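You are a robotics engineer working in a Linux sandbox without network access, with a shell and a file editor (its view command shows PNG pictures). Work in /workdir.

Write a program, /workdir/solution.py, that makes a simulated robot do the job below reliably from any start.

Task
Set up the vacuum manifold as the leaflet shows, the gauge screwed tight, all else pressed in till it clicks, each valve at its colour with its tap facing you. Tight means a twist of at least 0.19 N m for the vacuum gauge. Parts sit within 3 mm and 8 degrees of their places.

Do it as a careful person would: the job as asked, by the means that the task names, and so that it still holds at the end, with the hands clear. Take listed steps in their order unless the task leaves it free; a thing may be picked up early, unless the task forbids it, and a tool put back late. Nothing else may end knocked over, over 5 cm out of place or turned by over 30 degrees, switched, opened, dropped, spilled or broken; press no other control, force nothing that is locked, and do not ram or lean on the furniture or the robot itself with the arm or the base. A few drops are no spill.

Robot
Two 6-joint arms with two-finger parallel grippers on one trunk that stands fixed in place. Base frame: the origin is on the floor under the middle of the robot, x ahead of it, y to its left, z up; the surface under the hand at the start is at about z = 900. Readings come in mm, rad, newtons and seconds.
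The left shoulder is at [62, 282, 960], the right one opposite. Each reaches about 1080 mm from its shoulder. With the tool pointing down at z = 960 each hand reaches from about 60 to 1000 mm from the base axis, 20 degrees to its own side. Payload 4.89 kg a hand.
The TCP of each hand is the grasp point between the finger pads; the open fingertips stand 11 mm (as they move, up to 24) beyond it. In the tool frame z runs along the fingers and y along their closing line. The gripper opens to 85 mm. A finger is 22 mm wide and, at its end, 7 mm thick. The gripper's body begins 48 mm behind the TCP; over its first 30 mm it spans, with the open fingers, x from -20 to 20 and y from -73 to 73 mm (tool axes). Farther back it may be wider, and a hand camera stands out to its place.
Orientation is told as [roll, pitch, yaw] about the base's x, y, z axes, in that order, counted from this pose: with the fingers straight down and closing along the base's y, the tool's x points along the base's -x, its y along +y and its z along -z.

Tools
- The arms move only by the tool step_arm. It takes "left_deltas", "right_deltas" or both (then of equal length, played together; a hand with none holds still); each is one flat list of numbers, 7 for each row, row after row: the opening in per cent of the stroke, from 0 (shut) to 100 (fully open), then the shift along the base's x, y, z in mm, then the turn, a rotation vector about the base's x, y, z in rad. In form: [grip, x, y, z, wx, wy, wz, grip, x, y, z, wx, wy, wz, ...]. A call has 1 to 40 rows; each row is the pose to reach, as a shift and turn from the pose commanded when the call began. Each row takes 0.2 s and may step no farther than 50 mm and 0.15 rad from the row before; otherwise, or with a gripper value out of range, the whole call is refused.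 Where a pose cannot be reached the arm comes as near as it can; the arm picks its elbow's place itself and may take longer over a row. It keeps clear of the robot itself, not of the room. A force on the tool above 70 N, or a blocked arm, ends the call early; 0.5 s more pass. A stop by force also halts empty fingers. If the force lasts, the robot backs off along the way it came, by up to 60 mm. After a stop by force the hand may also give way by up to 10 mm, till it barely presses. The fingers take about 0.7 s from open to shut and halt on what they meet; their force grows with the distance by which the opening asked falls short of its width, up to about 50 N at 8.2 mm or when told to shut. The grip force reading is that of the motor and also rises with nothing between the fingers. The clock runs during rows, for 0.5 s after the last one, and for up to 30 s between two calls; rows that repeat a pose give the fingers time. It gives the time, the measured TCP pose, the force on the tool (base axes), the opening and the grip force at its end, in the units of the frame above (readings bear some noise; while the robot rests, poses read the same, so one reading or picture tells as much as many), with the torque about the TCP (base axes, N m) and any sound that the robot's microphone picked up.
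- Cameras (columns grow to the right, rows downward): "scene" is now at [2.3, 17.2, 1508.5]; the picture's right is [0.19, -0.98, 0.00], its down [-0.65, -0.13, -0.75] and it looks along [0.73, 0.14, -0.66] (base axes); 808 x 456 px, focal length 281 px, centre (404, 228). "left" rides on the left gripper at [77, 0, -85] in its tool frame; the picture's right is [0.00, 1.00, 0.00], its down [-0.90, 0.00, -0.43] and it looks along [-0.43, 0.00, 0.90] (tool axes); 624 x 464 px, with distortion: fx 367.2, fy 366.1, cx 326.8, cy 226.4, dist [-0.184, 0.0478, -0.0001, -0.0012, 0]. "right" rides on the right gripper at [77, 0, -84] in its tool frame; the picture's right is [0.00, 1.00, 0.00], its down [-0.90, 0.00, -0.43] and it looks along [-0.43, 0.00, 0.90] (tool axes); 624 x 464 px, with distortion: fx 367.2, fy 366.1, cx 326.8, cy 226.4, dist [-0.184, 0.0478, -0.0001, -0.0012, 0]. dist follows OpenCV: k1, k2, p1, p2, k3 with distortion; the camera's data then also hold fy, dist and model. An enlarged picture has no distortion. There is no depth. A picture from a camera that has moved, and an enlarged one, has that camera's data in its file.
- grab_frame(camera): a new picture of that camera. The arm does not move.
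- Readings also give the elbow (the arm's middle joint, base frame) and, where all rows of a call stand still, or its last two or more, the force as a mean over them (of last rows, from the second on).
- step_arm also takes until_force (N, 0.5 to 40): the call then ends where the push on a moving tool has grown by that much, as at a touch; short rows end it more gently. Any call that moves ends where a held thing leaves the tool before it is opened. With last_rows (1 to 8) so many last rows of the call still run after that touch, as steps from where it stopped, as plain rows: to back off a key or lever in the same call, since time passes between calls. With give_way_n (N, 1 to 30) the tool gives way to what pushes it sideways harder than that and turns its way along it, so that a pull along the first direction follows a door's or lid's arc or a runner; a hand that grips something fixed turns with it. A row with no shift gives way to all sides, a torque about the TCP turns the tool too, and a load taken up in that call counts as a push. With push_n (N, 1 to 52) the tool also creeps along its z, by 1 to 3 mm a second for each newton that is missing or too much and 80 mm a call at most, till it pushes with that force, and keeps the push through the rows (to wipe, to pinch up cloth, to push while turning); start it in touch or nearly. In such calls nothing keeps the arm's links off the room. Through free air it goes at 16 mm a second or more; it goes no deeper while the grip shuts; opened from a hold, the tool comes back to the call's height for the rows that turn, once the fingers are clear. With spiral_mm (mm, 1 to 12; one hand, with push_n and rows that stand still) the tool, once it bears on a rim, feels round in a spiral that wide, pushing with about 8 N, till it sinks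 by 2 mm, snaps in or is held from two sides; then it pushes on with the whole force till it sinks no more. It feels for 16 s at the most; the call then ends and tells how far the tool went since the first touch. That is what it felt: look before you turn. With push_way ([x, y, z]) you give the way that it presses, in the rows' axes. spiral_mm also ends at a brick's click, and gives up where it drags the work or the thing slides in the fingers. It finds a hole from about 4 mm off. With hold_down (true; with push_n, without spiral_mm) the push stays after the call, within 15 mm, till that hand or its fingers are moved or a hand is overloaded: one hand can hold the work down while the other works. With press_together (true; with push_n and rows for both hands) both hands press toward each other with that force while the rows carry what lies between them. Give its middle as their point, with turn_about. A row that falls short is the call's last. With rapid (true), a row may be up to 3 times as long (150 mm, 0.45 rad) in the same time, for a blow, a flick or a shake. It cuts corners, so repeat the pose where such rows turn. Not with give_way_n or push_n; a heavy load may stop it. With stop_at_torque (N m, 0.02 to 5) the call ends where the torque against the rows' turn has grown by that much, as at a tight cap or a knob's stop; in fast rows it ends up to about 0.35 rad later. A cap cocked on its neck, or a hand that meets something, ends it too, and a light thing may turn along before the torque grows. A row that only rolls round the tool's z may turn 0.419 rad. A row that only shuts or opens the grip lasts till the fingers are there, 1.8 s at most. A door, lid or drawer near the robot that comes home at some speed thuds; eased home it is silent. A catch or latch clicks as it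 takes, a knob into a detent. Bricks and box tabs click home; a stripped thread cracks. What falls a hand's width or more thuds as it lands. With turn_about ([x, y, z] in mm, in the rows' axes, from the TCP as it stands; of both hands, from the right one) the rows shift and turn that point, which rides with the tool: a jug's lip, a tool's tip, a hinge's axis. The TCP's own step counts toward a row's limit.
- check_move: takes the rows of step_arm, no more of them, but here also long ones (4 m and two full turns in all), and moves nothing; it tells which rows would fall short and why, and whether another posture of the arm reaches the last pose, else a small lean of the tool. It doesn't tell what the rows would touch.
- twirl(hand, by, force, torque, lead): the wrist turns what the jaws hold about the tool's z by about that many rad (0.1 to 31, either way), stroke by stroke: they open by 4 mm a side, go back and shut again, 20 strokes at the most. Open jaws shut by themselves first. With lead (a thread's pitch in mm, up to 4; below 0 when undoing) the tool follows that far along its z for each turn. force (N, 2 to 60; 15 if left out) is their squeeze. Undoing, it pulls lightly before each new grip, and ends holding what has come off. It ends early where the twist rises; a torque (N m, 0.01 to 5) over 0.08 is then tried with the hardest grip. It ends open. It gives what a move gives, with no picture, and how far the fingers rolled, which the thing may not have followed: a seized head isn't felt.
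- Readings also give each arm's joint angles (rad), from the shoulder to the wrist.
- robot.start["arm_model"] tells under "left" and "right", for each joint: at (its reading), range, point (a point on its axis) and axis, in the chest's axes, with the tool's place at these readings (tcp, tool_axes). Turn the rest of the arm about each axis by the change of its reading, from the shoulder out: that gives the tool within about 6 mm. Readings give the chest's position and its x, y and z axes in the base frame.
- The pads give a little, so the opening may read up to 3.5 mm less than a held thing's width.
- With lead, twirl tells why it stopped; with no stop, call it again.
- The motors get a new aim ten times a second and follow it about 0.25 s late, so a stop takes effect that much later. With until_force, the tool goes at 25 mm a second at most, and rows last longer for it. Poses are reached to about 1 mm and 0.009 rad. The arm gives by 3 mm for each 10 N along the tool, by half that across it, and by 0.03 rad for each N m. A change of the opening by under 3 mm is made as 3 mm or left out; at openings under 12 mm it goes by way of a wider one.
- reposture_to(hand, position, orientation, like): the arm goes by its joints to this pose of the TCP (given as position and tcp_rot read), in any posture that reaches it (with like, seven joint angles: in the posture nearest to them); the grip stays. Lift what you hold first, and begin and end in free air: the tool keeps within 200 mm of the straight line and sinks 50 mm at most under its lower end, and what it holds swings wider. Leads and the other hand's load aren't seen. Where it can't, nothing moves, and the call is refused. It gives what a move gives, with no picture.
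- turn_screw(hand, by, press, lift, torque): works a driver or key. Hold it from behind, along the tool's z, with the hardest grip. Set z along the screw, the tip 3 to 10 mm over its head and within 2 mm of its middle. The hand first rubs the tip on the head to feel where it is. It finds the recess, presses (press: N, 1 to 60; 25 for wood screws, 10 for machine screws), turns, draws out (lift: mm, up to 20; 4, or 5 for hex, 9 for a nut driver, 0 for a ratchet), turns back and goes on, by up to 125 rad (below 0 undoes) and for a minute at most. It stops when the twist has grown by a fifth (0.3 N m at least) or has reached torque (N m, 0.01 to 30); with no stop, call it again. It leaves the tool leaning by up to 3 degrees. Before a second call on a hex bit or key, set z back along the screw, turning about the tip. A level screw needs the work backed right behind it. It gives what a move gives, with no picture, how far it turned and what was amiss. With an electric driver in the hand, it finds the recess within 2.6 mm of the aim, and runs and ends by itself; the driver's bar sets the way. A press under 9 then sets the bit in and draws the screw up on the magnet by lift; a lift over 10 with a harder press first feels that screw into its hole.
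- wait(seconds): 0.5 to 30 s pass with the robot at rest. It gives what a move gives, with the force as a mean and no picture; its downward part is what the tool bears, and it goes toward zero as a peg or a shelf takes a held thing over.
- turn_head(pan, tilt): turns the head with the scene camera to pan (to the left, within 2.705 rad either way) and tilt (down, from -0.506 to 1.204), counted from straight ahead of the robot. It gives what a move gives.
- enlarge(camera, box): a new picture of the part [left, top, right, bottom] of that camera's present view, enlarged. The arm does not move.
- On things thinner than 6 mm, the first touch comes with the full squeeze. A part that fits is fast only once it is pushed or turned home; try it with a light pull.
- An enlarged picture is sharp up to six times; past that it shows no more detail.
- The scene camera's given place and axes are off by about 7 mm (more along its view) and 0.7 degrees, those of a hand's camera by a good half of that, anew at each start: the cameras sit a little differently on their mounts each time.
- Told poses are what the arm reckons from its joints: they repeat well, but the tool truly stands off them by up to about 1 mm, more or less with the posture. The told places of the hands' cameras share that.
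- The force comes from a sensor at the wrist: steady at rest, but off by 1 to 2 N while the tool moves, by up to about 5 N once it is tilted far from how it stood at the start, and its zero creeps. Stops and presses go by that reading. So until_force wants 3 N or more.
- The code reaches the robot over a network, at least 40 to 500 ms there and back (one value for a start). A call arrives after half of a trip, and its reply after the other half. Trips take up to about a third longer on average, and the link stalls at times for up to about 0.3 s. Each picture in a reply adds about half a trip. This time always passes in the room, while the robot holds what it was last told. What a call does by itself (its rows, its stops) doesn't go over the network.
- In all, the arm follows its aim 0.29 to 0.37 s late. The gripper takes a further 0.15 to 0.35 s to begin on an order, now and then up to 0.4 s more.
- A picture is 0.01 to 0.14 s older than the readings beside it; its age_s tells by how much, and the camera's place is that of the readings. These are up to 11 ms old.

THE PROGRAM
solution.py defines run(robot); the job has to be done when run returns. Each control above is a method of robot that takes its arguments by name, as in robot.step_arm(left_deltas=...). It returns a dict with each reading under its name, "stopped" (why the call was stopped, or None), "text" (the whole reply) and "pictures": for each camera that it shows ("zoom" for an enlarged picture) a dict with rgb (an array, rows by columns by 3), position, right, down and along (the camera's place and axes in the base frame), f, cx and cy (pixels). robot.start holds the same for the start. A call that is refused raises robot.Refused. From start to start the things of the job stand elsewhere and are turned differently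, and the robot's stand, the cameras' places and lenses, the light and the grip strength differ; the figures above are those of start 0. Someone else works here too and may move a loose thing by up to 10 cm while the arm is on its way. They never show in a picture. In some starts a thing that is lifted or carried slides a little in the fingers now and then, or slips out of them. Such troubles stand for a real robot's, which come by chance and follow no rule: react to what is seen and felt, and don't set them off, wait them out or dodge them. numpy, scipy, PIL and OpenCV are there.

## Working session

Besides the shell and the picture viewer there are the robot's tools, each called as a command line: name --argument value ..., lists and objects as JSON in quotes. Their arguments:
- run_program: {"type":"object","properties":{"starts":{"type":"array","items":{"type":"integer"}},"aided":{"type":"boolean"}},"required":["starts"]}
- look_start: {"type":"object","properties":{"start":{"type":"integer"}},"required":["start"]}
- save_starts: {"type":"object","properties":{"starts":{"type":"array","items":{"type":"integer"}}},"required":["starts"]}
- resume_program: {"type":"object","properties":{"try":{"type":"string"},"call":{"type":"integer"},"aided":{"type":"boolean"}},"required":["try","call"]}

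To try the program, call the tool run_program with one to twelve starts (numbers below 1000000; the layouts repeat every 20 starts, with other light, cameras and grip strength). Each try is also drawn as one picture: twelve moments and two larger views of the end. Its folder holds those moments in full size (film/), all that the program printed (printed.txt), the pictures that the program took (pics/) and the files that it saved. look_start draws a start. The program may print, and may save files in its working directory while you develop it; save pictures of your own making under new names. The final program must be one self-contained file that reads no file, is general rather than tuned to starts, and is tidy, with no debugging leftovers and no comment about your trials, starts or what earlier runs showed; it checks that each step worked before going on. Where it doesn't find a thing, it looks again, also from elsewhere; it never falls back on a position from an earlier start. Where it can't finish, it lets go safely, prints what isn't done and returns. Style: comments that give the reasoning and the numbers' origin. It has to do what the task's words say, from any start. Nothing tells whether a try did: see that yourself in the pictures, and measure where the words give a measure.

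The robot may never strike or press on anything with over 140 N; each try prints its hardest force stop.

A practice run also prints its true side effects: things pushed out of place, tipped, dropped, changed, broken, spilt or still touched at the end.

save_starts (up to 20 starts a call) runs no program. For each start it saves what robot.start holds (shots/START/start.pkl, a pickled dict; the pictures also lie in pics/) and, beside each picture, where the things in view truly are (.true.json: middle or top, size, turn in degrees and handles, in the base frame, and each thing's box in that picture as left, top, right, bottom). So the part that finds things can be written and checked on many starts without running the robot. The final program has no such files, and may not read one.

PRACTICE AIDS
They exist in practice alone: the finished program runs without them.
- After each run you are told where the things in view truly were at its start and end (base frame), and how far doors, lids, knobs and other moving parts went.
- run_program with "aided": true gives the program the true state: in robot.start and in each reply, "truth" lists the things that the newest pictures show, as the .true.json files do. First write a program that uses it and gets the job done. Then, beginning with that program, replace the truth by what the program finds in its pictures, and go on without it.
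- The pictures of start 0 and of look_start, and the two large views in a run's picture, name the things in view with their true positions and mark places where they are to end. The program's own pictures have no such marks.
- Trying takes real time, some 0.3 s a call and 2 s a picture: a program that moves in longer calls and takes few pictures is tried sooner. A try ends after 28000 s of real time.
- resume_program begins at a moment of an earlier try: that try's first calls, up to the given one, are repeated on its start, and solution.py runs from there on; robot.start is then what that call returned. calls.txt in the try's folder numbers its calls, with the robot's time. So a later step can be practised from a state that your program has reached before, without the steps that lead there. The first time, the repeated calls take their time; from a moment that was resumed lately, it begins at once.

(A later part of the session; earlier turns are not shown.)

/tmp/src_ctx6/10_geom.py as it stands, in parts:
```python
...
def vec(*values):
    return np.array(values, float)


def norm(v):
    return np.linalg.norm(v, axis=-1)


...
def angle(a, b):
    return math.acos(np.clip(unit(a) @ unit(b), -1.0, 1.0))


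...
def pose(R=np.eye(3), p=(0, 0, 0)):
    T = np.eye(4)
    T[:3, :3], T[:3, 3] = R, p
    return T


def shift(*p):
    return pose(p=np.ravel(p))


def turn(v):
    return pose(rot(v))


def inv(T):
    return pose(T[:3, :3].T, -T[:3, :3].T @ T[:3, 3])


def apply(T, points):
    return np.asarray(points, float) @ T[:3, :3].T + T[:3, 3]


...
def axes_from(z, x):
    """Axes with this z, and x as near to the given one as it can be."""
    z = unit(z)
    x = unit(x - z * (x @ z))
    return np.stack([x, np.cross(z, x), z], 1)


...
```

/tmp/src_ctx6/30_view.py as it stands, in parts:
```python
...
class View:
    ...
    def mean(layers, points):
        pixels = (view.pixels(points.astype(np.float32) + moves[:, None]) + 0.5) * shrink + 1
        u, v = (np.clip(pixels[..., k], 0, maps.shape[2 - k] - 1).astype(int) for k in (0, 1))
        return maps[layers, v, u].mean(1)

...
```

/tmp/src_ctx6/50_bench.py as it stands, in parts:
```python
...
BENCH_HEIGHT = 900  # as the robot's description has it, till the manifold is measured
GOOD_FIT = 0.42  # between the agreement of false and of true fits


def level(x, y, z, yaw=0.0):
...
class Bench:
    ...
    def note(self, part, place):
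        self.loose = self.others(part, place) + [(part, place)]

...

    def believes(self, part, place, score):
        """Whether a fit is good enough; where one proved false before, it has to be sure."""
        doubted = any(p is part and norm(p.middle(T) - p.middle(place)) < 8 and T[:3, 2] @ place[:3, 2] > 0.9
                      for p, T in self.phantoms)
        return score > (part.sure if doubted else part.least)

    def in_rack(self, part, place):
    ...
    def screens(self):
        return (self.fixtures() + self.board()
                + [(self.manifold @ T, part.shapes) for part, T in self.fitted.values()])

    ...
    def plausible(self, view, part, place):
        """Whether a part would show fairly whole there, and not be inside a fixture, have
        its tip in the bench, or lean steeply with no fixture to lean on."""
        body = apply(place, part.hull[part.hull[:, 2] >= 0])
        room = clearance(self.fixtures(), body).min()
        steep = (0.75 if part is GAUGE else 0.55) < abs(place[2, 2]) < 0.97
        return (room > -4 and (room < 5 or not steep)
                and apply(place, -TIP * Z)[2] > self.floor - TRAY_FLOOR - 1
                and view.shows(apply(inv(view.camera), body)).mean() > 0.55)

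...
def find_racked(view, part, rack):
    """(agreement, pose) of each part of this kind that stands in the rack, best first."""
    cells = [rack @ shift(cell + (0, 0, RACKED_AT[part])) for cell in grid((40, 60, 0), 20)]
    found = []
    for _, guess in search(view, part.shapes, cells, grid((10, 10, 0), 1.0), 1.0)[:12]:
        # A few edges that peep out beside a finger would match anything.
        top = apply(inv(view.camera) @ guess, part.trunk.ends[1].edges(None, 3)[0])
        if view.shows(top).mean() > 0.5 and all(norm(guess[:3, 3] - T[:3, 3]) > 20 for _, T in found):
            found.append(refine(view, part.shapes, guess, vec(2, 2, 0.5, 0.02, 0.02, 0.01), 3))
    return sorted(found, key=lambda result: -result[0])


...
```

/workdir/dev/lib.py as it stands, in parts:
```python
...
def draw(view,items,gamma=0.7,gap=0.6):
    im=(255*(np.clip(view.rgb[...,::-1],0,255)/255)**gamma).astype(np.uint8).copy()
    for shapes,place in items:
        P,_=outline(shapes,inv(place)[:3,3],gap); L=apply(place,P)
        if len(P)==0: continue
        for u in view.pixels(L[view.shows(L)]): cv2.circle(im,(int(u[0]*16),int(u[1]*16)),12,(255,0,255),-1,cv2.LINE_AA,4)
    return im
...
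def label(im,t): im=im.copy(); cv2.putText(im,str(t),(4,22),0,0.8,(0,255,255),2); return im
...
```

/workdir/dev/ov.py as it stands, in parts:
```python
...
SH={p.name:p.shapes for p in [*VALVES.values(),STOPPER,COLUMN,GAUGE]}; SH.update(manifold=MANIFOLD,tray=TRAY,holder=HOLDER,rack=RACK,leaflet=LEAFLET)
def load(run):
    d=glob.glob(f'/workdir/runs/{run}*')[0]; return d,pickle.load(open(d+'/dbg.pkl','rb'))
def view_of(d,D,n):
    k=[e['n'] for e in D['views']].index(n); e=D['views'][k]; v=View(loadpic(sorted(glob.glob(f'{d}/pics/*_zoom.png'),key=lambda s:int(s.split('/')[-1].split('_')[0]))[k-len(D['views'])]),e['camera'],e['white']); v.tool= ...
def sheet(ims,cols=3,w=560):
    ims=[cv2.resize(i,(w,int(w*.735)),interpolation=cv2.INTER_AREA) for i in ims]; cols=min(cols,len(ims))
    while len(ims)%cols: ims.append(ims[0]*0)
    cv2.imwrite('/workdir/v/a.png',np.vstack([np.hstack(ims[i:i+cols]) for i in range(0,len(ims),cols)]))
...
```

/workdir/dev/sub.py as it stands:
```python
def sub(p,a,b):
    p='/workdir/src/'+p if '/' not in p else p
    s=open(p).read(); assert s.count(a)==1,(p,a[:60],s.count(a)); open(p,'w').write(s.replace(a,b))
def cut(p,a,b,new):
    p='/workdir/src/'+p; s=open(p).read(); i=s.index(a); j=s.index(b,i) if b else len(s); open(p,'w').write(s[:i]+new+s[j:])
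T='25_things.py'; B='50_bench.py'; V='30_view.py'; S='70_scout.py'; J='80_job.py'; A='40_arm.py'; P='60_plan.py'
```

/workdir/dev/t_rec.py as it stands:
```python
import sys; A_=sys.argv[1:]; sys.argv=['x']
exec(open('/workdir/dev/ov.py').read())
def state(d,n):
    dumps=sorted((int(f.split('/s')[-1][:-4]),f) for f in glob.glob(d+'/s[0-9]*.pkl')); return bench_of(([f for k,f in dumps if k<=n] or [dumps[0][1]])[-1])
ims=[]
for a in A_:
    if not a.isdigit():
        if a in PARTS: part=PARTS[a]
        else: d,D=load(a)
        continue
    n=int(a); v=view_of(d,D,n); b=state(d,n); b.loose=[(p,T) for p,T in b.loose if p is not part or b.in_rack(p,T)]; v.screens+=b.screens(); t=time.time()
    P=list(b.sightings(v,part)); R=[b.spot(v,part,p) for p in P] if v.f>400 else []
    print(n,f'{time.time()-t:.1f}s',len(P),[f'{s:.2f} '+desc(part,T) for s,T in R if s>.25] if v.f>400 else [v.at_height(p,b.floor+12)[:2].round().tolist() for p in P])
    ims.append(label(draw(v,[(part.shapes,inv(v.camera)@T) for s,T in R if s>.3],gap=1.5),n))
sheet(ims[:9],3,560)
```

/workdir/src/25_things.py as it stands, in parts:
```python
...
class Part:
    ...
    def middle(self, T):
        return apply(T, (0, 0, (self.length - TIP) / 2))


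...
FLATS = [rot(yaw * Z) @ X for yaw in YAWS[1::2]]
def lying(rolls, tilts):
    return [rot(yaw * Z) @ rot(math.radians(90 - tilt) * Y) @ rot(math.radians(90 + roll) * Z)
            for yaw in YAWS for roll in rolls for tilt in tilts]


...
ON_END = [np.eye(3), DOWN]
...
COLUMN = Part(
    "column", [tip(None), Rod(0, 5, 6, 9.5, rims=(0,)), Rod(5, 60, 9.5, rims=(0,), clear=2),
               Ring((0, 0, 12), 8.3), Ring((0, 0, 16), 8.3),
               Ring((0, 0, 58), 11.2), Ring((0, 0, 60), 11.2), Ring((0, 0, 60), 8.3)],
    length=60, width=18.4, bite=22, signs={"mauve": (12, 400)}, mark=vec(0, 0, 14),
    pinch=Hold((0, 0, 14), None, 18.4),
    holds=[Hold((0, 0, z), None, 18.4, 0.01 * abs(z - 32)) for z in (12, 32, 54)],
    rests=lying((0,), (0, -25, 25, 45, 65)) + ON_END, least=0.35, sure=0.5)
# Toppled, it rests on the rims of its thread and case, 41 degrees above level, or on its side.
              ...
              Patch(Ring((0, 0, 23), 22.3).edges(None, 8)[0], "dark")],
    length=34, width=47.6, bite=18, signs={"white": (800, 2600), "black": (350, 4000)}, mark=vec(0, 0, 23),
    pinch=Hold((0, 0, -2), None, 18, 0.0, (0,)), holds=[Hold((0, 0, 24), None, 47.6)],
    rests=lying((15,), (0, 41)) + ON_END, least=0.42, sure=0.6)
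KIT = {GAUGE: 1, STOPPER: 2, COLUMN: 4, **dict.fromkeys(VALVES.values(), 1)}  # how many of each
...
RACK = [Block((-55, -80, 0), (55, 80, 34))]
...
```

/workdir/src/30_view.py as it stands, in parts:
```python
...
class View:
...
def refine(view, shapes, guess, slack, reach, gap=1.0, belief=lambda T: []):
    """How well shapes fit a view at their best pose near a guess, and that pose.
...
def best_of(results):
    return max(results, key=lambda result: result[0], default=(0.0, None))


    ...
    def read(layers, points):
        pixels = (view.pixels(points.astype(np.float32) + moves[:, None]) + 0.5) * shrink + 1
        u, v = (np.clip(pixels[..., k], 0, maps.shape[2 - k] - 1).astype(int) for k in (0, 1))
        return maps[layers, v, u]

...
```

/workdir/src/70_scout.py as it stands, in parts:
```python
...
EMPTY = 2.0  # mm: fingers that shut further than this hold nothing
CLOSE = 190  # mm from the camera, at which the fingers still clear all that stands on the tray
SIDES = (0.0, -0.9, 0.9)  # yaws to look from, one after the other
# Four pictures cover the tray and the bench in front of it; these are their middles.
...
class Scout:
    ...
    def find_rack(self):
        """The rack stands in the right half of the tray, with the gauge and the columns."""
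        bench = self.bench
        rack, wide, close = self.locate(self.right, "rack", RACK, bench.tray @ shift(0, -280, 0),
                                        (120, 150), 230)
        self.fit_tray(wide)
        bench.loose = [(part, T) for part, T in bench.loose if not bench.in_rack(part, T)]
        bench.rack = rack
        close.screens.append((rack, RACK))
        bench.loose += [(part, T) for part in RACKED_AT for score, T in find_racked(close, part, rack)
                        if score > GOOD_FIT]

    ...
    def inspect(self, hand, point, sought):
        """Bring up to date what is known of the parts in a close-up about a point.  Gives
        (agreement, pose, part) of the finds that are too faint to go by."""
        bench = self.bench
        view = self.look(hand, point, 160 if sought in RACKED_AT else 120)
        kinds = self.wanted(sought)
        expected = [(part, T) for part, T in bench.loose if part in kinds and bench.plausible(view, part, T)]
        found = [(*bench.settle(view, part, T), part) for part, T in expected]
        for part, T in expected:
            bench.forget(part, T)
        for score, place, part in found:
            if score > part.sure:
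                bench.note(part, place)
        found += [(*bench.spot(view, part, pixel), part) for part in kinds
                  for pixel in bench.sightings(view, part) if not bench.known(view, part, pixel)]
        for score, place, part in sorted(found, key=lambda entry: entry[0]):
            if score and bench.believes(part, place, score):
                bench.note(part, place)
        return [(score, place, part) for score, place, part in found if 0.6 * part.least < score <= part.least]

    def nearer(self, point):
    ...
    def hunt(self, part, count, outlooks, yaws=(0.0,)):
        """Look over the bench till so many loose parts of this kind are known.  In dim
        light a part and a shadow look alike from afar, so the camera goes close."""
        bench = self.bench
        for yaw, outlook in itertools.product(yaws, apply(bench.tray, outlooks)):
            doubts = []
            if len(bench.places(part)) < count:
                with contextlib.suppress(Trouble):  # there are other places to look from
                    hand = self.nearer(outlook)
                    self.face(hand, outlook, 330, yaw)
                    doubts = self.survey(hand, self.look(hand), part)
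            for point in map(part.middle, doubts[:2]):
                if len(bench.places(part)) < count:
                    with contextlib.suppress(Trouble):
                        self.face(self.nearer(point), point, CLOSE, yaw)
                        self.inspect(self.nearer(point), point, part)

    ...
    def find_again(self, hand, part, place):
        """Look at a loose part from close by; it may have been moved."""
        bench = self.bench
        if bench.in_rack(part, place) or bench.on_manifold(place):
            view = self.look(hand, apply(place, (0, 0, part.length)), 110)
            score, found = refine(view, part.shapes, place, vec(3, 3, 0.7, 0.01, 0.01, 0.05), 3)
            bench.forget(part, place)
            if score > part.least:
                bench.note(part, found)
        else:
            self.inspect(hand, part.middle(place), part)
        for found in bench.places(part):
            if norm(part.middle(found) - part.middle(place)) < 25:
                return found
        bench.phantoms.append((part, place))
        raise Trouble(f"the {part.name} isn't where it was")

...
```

```bash
cd /workdir && cat > dev/t_show2.py <<'E'
import sys; A_=sys.argv[1:]; sys.argv=['x']
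exec(open('/workdir/dev/ov.py').read())
R=pickle.load(open('/tmp/agree.pkl','rb')); ims=[]
for q in A_:
    cond,key,cnt=q.split(';'); seen=[]
    for r in sorted((r for r in R if eval(cond,dict(r,r=r))),key=lambda r:eval(key,dict(r))):
        if any(s[0]==r['run'] and norm(s[1]-r['T'][:3,3])<25 for s in seen): continue
        seen.append((r['run'],r['T'][:3,3])); d,D=load(r['run']); v=view_of(d,D,r['n'])
        ims.append(label(draw(v,[(SH[r['name']],inv(v.camera)@r['T'])],gap=2),f"{r['run'][:3]}_{r['run'][9:]} {r['n']} {r['old']:.2f}>{r['new']:.2f}"))
        if len(seen)>=int(cnt): break
sheet(ims,4,440)
E
python3 dev/t_show2.py "name=='column' and lab in('false','near');-new;6" "name=='stopper' and who=='settle' and logged<=.42;-new;3" "name=='stopper' and who=='settle' and logged>.42;new;3"
```

```text
(no output)
```

View /workdir/v/a.png

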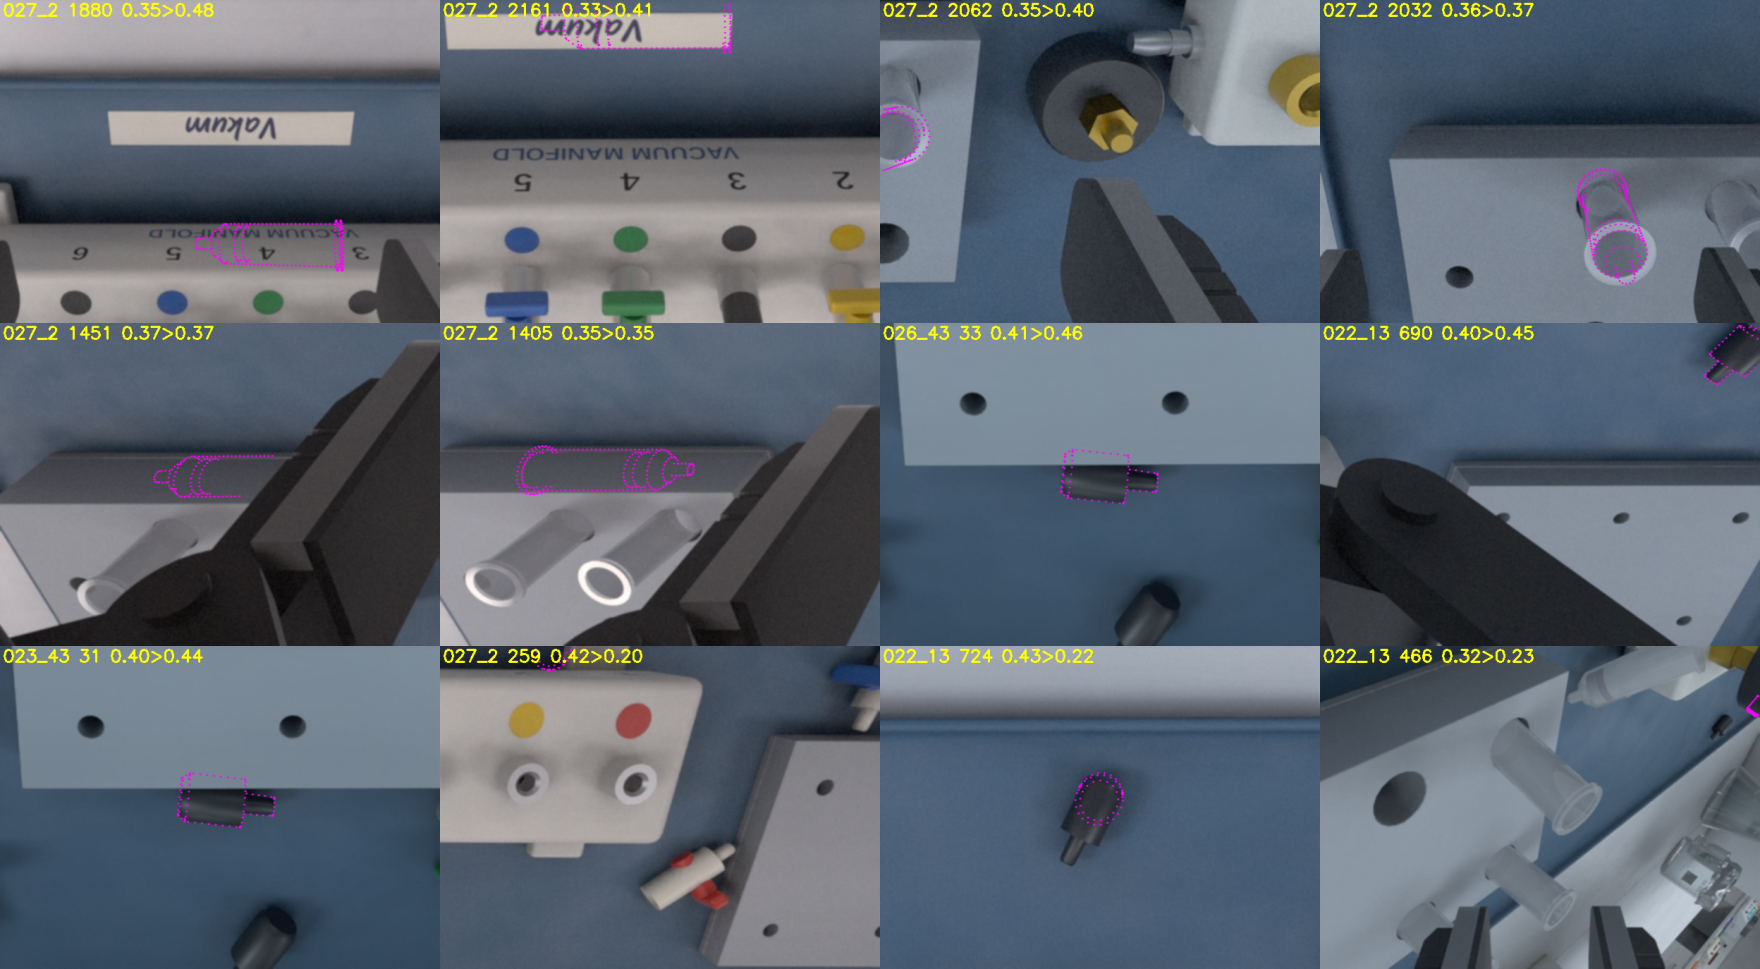

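```bash
cd /workdir && python3 dev/t_show2.py "name=='column' and who=='settle' and lab in(None,'true') and run[:3] in('022','027');-new;16"; python3 - <<'E'
import pickle,numpy as np,collections
R=pickle.load(open('/tmp/agree.pkl','rb')); G=collections.defaultdict(list)
for r in R:
    if r['name']=='column' and r['who']=='settle' and r['lab'] in(None,'true') and r['new']>.33: G[r['run'],tuple(map(int,(r['T'][:2,3]/25).round()*25))].append(f"{r['n']}:{r['new']:.2f}")
for k,v in G.items(): print(k,*v[:9])
E
```

```text
('022_start0', (525, 125)) 96:0.37 96:0.47
('022_start11', (625, 50)) 258:0.36 271:0.37 513:0.38
('022_start11', (625, 75)) 260:0.38 341:0.38 407:0.48 407:0.38 487:0.33
('022_start11', (625, 25)) 407:0.33
('022_start13', (725, 125)) 113:0.35 116:0.34 119:0.36 555:0.33 578:0.37 691:0.42 809:0.37
('022_start13', (725, 100)) 113:0.36 119:0.34 323:0.33 323:0.39 372:0.39 372:0.52 372:0.38 390:0.33 433:0.35
('022_start13', (700, 100)) 323:0.35 691:0.45
('022_start13', (825, -150)) 335:0.38 463:0.34 463:0.38 590:0.36 705:0.37 825:0.36
('022_start13', (825, -125)) 335:0.33 463:0.33 705:0.33 825:0.33
('022_start13', (800, -125)) 429:0.34 440:0.35
('022_start13', (800, -175)) 558:0.35
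('022_start13', (700, 125)) 691:0.42
('027_start0', (450, -25)) 649:0.55 668:0.43
('027_start0', (425, 0)) 705:0.51 708:0.56
('027_start5', (700, -50)) 498:0.62 500:0.66
```

View /workdir/v/a.png

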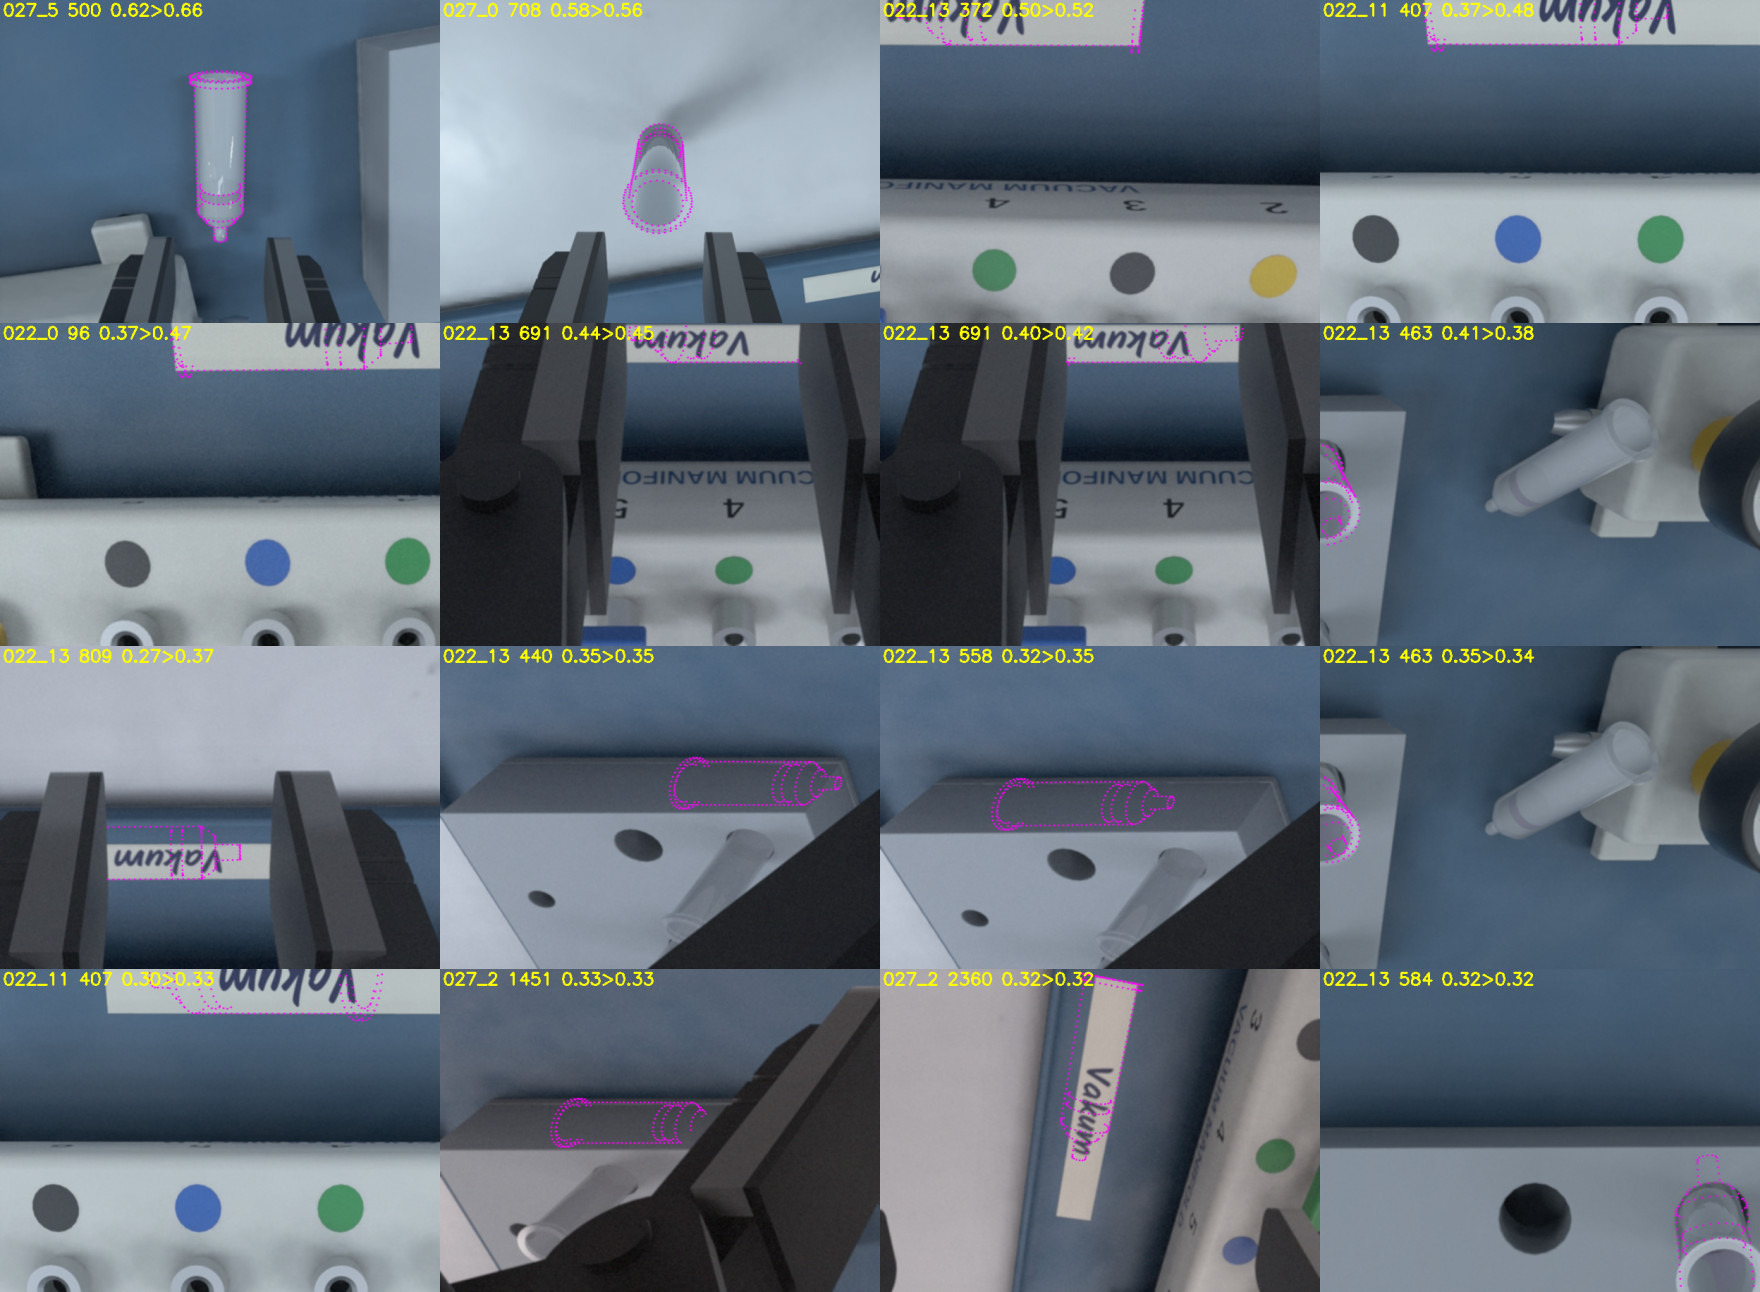

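```bash
cd /workdir && cat > /tmp/e4.py <<'E'
exec(open('/workdir/dev/sub.py').read())
sub(B,'''        """Whether a part would show fairly whole there, and not be inside a fixture, have
        its tip in the bench, or lean steeply with no fixture to lean on."""''','''        """Whether a part would show fairly whole there, and not be inside a fixture, have
        its tip in the bench, or lean steeply with no fixture to lean on.  A column has no
        colour to go by, so half of one would fit any straight edge."""''')
sub(B,'''.mean() > 0.55)''','''.mean() > (0.85 if part is COLUMN else 0.55))''')
sub(T,'least=0.35, sure=0.5)','least=0.39, sure=0.52)')
sub(T,'''rests=lying((15,), (0, 41)) + ON_END, least=0.42, sure=0.6)''','''rests=lying((15,), (0, 41)) + ON_END, least=0.37, sure=0.55)''')
sub(T,'''signs={"white": (800, 2600), "black": (350, 4000)}''','''signs={"white": (800, 2600), "black": (350, 4000), "brass": (100, 500)}''')
E
python3 /tmp/e4.py; python3 dev/t_rec.py column 022_start13 463 335 590 705 372 691 027_start0 649 668 705 027_start5 498 500 027_start2 1880 2161 1405; python3 dev/t_rec.py gauge 027_start2 76 77 87 114 120 127 163 205 128 377 398 027_start7 78
```

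```text
463 1.9s 2 []
335 1.8s 2 []
590 1.9s 2 []
705 1.9s 2 []
372 2.7s 4 []
691 3.4s 5 []
649 1.2s 1 ['0.55 col[454 -40 909]t90h-58']
668 1.2s 1 ['0.43 col[455 -39 909]t90h-58']
705 1.2s 1 ['0.51 col[434   0 934]t1h-165']
498 1.2s 1 ['0.62 col[725 -52 914]t90h-10']
500 1.2s 1 ['0.67 col[724 -53 914]t90h-10']
1880 9.4s 7 ['0.28 col[675  92 913]t90h-90', '0.27 col[668 127 928]t116h78', '0.27 col[675  94 914]t89h-90', '0.28 col[674 125 914]t88h91', '0.28 col[675 126 914]t90h90']
2161 5.8s 5 ['0.29 col[677  91 914]t91h-90', '0.39 col[670  93 914]t90h-90', '0.25 col[678 128 914]t90h90', '0.28 col[676 128 916]t82h95', '0.29 col[678  91 914]t91h-90']
1405 3.5s 2 []
76 0.7s 1 []
77 2.1s 4 ['0.51 gau[789 -58 926]t176h160', '0.51 gau[789 -58 926]t176h160']
87 1.4s 3 ['0.35 gau[789 -57 926]t176h123', '0.34 gau[789 -57 926]t176h123']
114 1.5s 3 ['0.47 gau[789 -58 926]t176h-176', '0.47 gau[789 -58 926]t176h-176']
120 1.5s 3 ['0.45 gau[790 -58 926]t176h-177', '0.44 gau[789 -58 926]t176h-176']
127 1.1s 2 ['0.43 gau[789 -57 926]t177h131']
163 1.2s 2 []
205 1.0s 2 []
128 0.7s 1 []
377 1.5s 3 ['0.54 gau[789 -56 926]t177h-164', '0.54 gau[789 -56 926]t177h-165']
398 1.5s 3 ['0.43 gau[788 -56 926]t177h127', '0.43 gau[788 -56 926]t177h126']
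78 1.7s 3 ['0.63 gau[ 625 -125  925]t0h177']
```

```bash
cd /workdir && python3 - <<'E'
import pickle,numpy as np,collections
R=pickle.load(open('/tmp/agree.pkl','rb')); G=collections.defaultdict(list)
for r in R:
    if r['name']=='column' and r['who']=='find_racked' and r['new']>.25: G[r['run'],r['n']].append(r)
for k,v in G.items():
    if any(.25<r['new']<.5 for r in v): print(k,*[f"{r['T'][:2,3].round().astype(int)}{r['new']:.2f}" for r in v])
E
```

```text
('022_start11', 59) [ 723 -240]0.64 [ 717 -186]0.49
('022_start11', 124) [ 723 -240]0.64 [ 717 -185]0.49
('022_start11', 217) [ 793 -190]0.45 [ 723 -240]0.57 [ 717 -186]0.41
('022_start11', 299) [ 792 -190]0.76 [ 723 -240]0.58 [ 717 -186]0.42
('022_start11', 381) [ 792 -190]0.76 [ 723 -240]0.58 [ 717 -186]0.41
('022_start11', 467) [ 793 -190]0.75 [ 723 -241]0.59 [ 717 -186]0.41
('022_start13', 58) [ 822 -191]0.55 [ 828 -145]0.35
('022_start13', 210) [ 829 -145]0.34
('022_start13', 349) [ 892 -192]0.72 [ 894 -141]0.43 [ 828 -145]0.33
('022_start13', 477) [ 892 -192]0.72 [ 893 -141]0.43 [ 828 -145]0.33
('022_start13', 604) [ 892 -192]0.70 [ 829 -145]0.33
('022_start13', 719) [ 892 -192]0.68 [ 829 -145]0.33
('027_start0', 425) [ 623 -191]0.58 [ 629 -139]0.42
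('027_start2', 60) [ 842 -191]0.69 [ 842 -140]0.68 [ 767 -144]0.37 [ 773 -191]0.51
('027_start2', 97) [ 843 -191]0.70 [ 843 -140]0.68 [ 768 -144]0.35 [ 773 -191]0.51
('027_start2', 176) [ 843 -190]0.69 [ 843 -140]0.69 [ 768 -140]0.38 [ 773 -190]0.51
('027_start2', 253) [ 842 -190]0.70 [ 842 -140]0.67 [ 773 -190]0.51 [ 767 -142]0.34
('027_start2', 360) [ 843 -191]0.70 [ 843 -140]0.68 [ 768 -141]0.36 [ 773 -190]0.50
('027_start2', 446) [ 843 -191]0.71 [ 843 -140]0.70 [ 767 -144]0.42 [ 773 -191]0.56
('027_start2', 565) [ 842 -191]0.69 [ 842 -140]0.66 [ 768 -141]0.38 [ 773 -190]0.51
('027_start2', 658) [ 842 -191]0.69 [ 842 -140]0.69 [ 767 -144]0.41 [ 773 -190]0.54
('027_start2', 1104) [ 768 -141]0.38
('027_start2', 1233) [ 768 -141]0.38 [ 768 -190]0.41
('027_start2', 1378) [ 768 -190]0.38 [ 768 -142]0.36
('027_start2', 1501) [ 768 -141]0.36 [ 768 -190]0.40
('027_start2', 1652) [ 767 -190]0.40 [ 766 -141]0.33
('027_start2', 1804) [ 767 -189]0.39 [ 767 -141]0.37
('027_start2', 1839) [ 767 -190]0.38 [ 767 -141]0.37
('027_start2', 1958) [ 767 -141]0.43 [ 767 -190]0.43
('027_start2', 2045) [ 767 -190]0.44 [ 767 -141]0.42
('027_start2', 2091) [ 767 -141]0.37 [ 778 -193]0.39
('027_start2', 2203) [ 767 -142]0.41 [ 779 -193]0.42
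```

```bash
cd /workdir && cat > dev/t_rack.py <<'E'
import sys; A_=sys.argv[1:]; sys.argv=['x']
exec(open('/workdir/dev/ov.py').read())
ims=[]
for a in A_:
    if not a.isdigit(): d,D=load(a); continue
    n=int(a); v=view_of(d,D,n); rack=[f for f in D['fits'] if f['n']==n and f['name']=='rack'][-1]['T']; v.screens.append((rack,RACK))
    F=find_racked(v,COLUMN,rack); print(n,[f"{apply(inv(rack),T[:3,3]).round(1)}{s:.2f} t{math.degrees(angle(T[:3,2],Z)):.0f}" for s,T in F],[ (t['centre'],t['tilt']) for t in v.e.get('truth') or [] if 'column' in t['name'] and t['centre'][2]<1000 and 'rack' not in t['name']] if 'tr' in A_ else '')
    ims.append(label(draw(v,[(COLUMN.shapes,inv(v.camera)@T) for s,T in F if s>.25],gap=2),n))
sheet(ims[:6],2,850)
E
python3 dev/t_rack.py 027_start2 60 1233 022_start11 217 027_start0 425; python3 - <<'E'
import pickle
D=pickle.load(open('/workdir/runs/027_start2/dbg.pkl','rb'))
for e in D['views']:
    if e['n'] in(60,1233): print([(t['name'][:8],t['centre'],t.get('tilt')) for t in e['truth'] if 'column' in t['name'] or 'rack' in t['name']])
E
```

```text
60 ['[34.9 -0.1 13.2]0.69 t0', '[34.9 50.2 13.2]0.68 t0', '[-34.8  -0.2  13.1]0.51 t1', '[-40.5  46.2  13. ]0.37 t1', '[12.8  3.2 13.1]0.17 t0', '[37.4 18.8 13. ]0.15 t1', '[18.  63.9 13. ]0.15 t1', '[ 37.7 -20.   13. ]0.14 t1', '[ 16.8 -16.5  13. ]0.12 t0'] 
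1233 ['[-40.3   0.9  13. ]0.41 t0', '[-40.3  49.5  13.2]0.38 t3', '[ 7.3 46.2 12.9]0.18 t1', '[ 7.3  2.3 12.9]0.18 t1', '[ 17.1 -56.2  13. ]0.09 t0'] 
217 ['[34.6 50.1 13. ]0.72 t0', '[-34.2  -0.   13. ]0.57 t0', '[-39.8  53.   13.1]0.43 t1', '[12.5 48.5 13. ]0.16 t1', '[37.4 13.4 13. ]0.13 t1'] 
425 ['[-34.7  -0.   13.1]0.58 t0', '[-28.4  51.4  13. ]0.42 t4', '[-47.5  47.7  13.1]0.20 t0', '[ 8.2 47.2 12.9]0.18 t1', '[ 8.2  2.4 12.9]0.18 t1'] 
[('binding ', [770.0, -141.0, 942.0], 8), ('binding ', [772.0, -190.0, 942.0], 0), ('binding ', [842.0, -140.0, 942.0], 0), ('binding ', [842.0, -190.0, 942.0], 0), ('column h', [807.0, -190.0, 921.0], 0)]
[('binding ', [770.0, -141.0, 942.0], 8), ('binding ', [771.0, -190.0, 942.0], 6), ('binding ', [761.0, 205.0, 1022.0], 0), ('binding ', [761.0, 245.0, 1022.0], 0), ('column h', [807.0, -190.0, 921.0], 0)]
```

View /workdir/v/a.png

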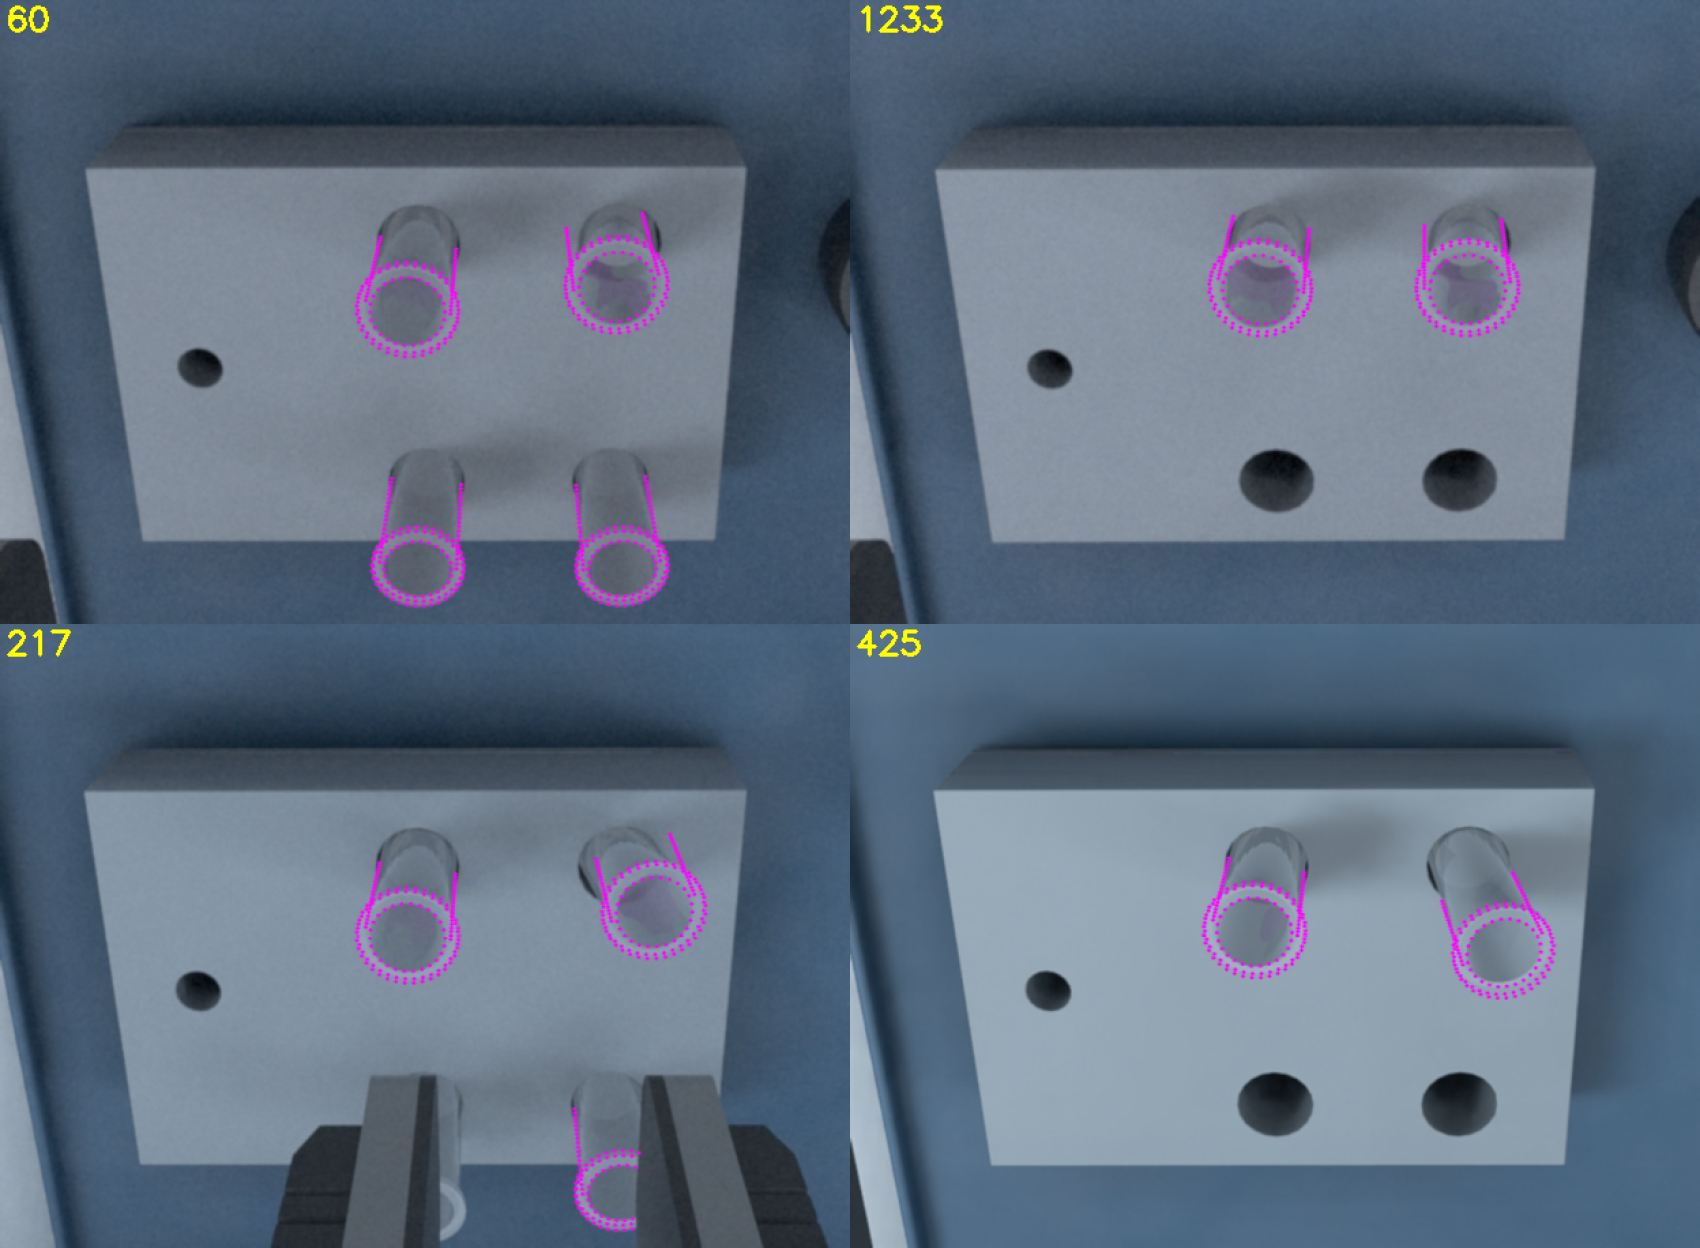

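```bash
cd /workdir && cat > /tmp/e5.py <<'E'
exec(open('/workdir/dev/sub.py').read())
sub(B,'''            found.append(refine(view, part.shapes, guess, vec(2, 2, 0.5, 0.02, 0.02, 0.01), 3))
    return sorted(found, key=lambda result: -result[0])
''','''            found.append(fit_standing(view, part, guess))
    return sorted(found, key=lambda result: -result[0])


def fit_standing(view, part, guess):
    """Fit a part that stands in a hole.  One that was knocked may lean by up to 8 degrees;
    then only its top fits, so that stays while leans are tried.  They have to be plainly better."""
    slack, top = vec(3, 3, 0.6, 0.015, 0.015, 0.05), shift(part.length * Z)
    score, place = refine(view, part.shapes, guess, slack, 3)
    if 0.6 * part.least < score < part.sure:
        upright = pose(axes_from(Z, place[:3, 0]), (place @ top)[:3, 3])
        better = best_of(refine(view, part.shapes, upright @ turn(lean * line) @ inv(top), slack, 2)
                         for lean in (0.07, 0.14) for line in FLATS)
        if better[0] > score + 0.05:
            return better
    return score, place
'''.replace('upright = pose','erect = pose').replace('upright @ turn','erect @ turn'))
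sub(S,'''            score, found = refine(view, part.shapes, place, vec(3, 3, 0.7, 0.01, 0.01, 0.05), 3)
''','''            score, found = fit_standing(view, part, place)
''')
sub(S,'''                        if score > GOOD_FIT]''','''                        if score > part.least]''')
sub(B,'''    def believes(self, part, place, score):
        """Whether a fit is good enough; where one proved false before, it has to be sure."""
        doubted = any(p is part and norm(p.middle(T) - p.middle(place)) < 8 and T[:3, 2] @ place[:3, 2] > 0.9
                      for p, T in self.phantoms)
        return score > (part.sure if doubted else part.least)
''','''    def believes(self, view, part, place, score):
        """Whether a fit is good enough.  Where one proved false before, it has to be sure, or
        come from close by."""
        doubted = norm(view.camera[:3, 3] - part.middle(place)) > CLOSE + 30 and any(
            p is part and norm(p.middle(T) - p.middle(place)) < 8 and T[:3, 2] @ place[:3, 2] > 0.9
            for p, T in self.phantoms)
        return score > (part.sure if doubted else part.least)
''')
sub(S,'''        for score, place, part in sorted(found, key=lambda entry: entry[0]):
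            if score and bench.believes(part, place, score):
                bench.note(part, place)
        return [(score, place, part) for score, place, part in found if 0.6 * part.least < score <= part.least]
''','''        doubts = []
        for score, place, part in sorted(found, key=lambda entry: entry[0]):
            if score > 0.6 * part.least:
                if bench.believes(view, part, place, score):
                    bench.note(part, place)
                else:
                    doubts.append((score, place, part))
        return doubts
''')
sub(S,'''CLOSE = 190  # mm from the camera, at which the fingers still clear all that stands on the tray
''','')
sub(B,'''GOOD_FIT = 0.42  # between the agreement of false and of true fits
''','''GOOD_FIT = 0.42  # between the agreement of false and of true fits
CLOSE = 190  # mm from the camera, at which the fingers still clear all that stands on the tray
''')
E
python3 /tmp/e5.py; time python3 dev/t_rack.py 027_start2 60 1233 022_start11 217 027_start0 425 022_start13 349 027_start2 2091 023_start41 $(python3 -c "
import pickle;D=pickle.load(open('/workdir/runs/023_start41/dbg.pkl','rb'));print([f['n'] for f in D['fits'] if f['who']=='find_racked'][0])") | sed 's/, .\[[^]]*\]0\.[01][0-9] t[0-9]*.//g'
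```

```text
60 ['[34.8 -0.1 13.3]0.68 t0', '[34.8 50.2 13.3]0.68 t0', '[-34.9  -0.1  13.1]0.51 t0', '[-34.6  51.2  13.6]0.50 t8'] 
1233 ['[-34.4  51.3  13.7]0.51 t8', '[-35.8   1.5  13.3]0.50 t4'] 
217 ['[34.6 50.1 13. ]0.72 t0', '[-34.3   0.   13.1]0.57 t0', '[-34.4  48.7  13.6]0.53 t8'] 
425 ['[-34.8  -0.   13.1]0.58 t0', '[-36.3  48.8  13.4]0.55 t9'] 
349 ['[34.7 -0.1 13.2]0.70 t0', '[34.8 49.9 13. ]0.64 t0', '[-37.2  50.9  13.7]0.56 t8'] 
2091 ['[-36.6   1.4  13.6]0.56 t8', '[-34.4  51.2  13.7]0.50 t8'] 
14 ['[35.1 -0.1 13.4]0.74 t0', '[35.  50.2 13.4]0.72 t0', '[-34.7  50.1  13.1]0.70 t0', '[-34.6  -0.1  13.1]0.63 t1', '[-15.1 -57.5  13. ]0.23 t0'] 
real	0m9.310s
user	0m9.344s
sys	0m0.211s
```

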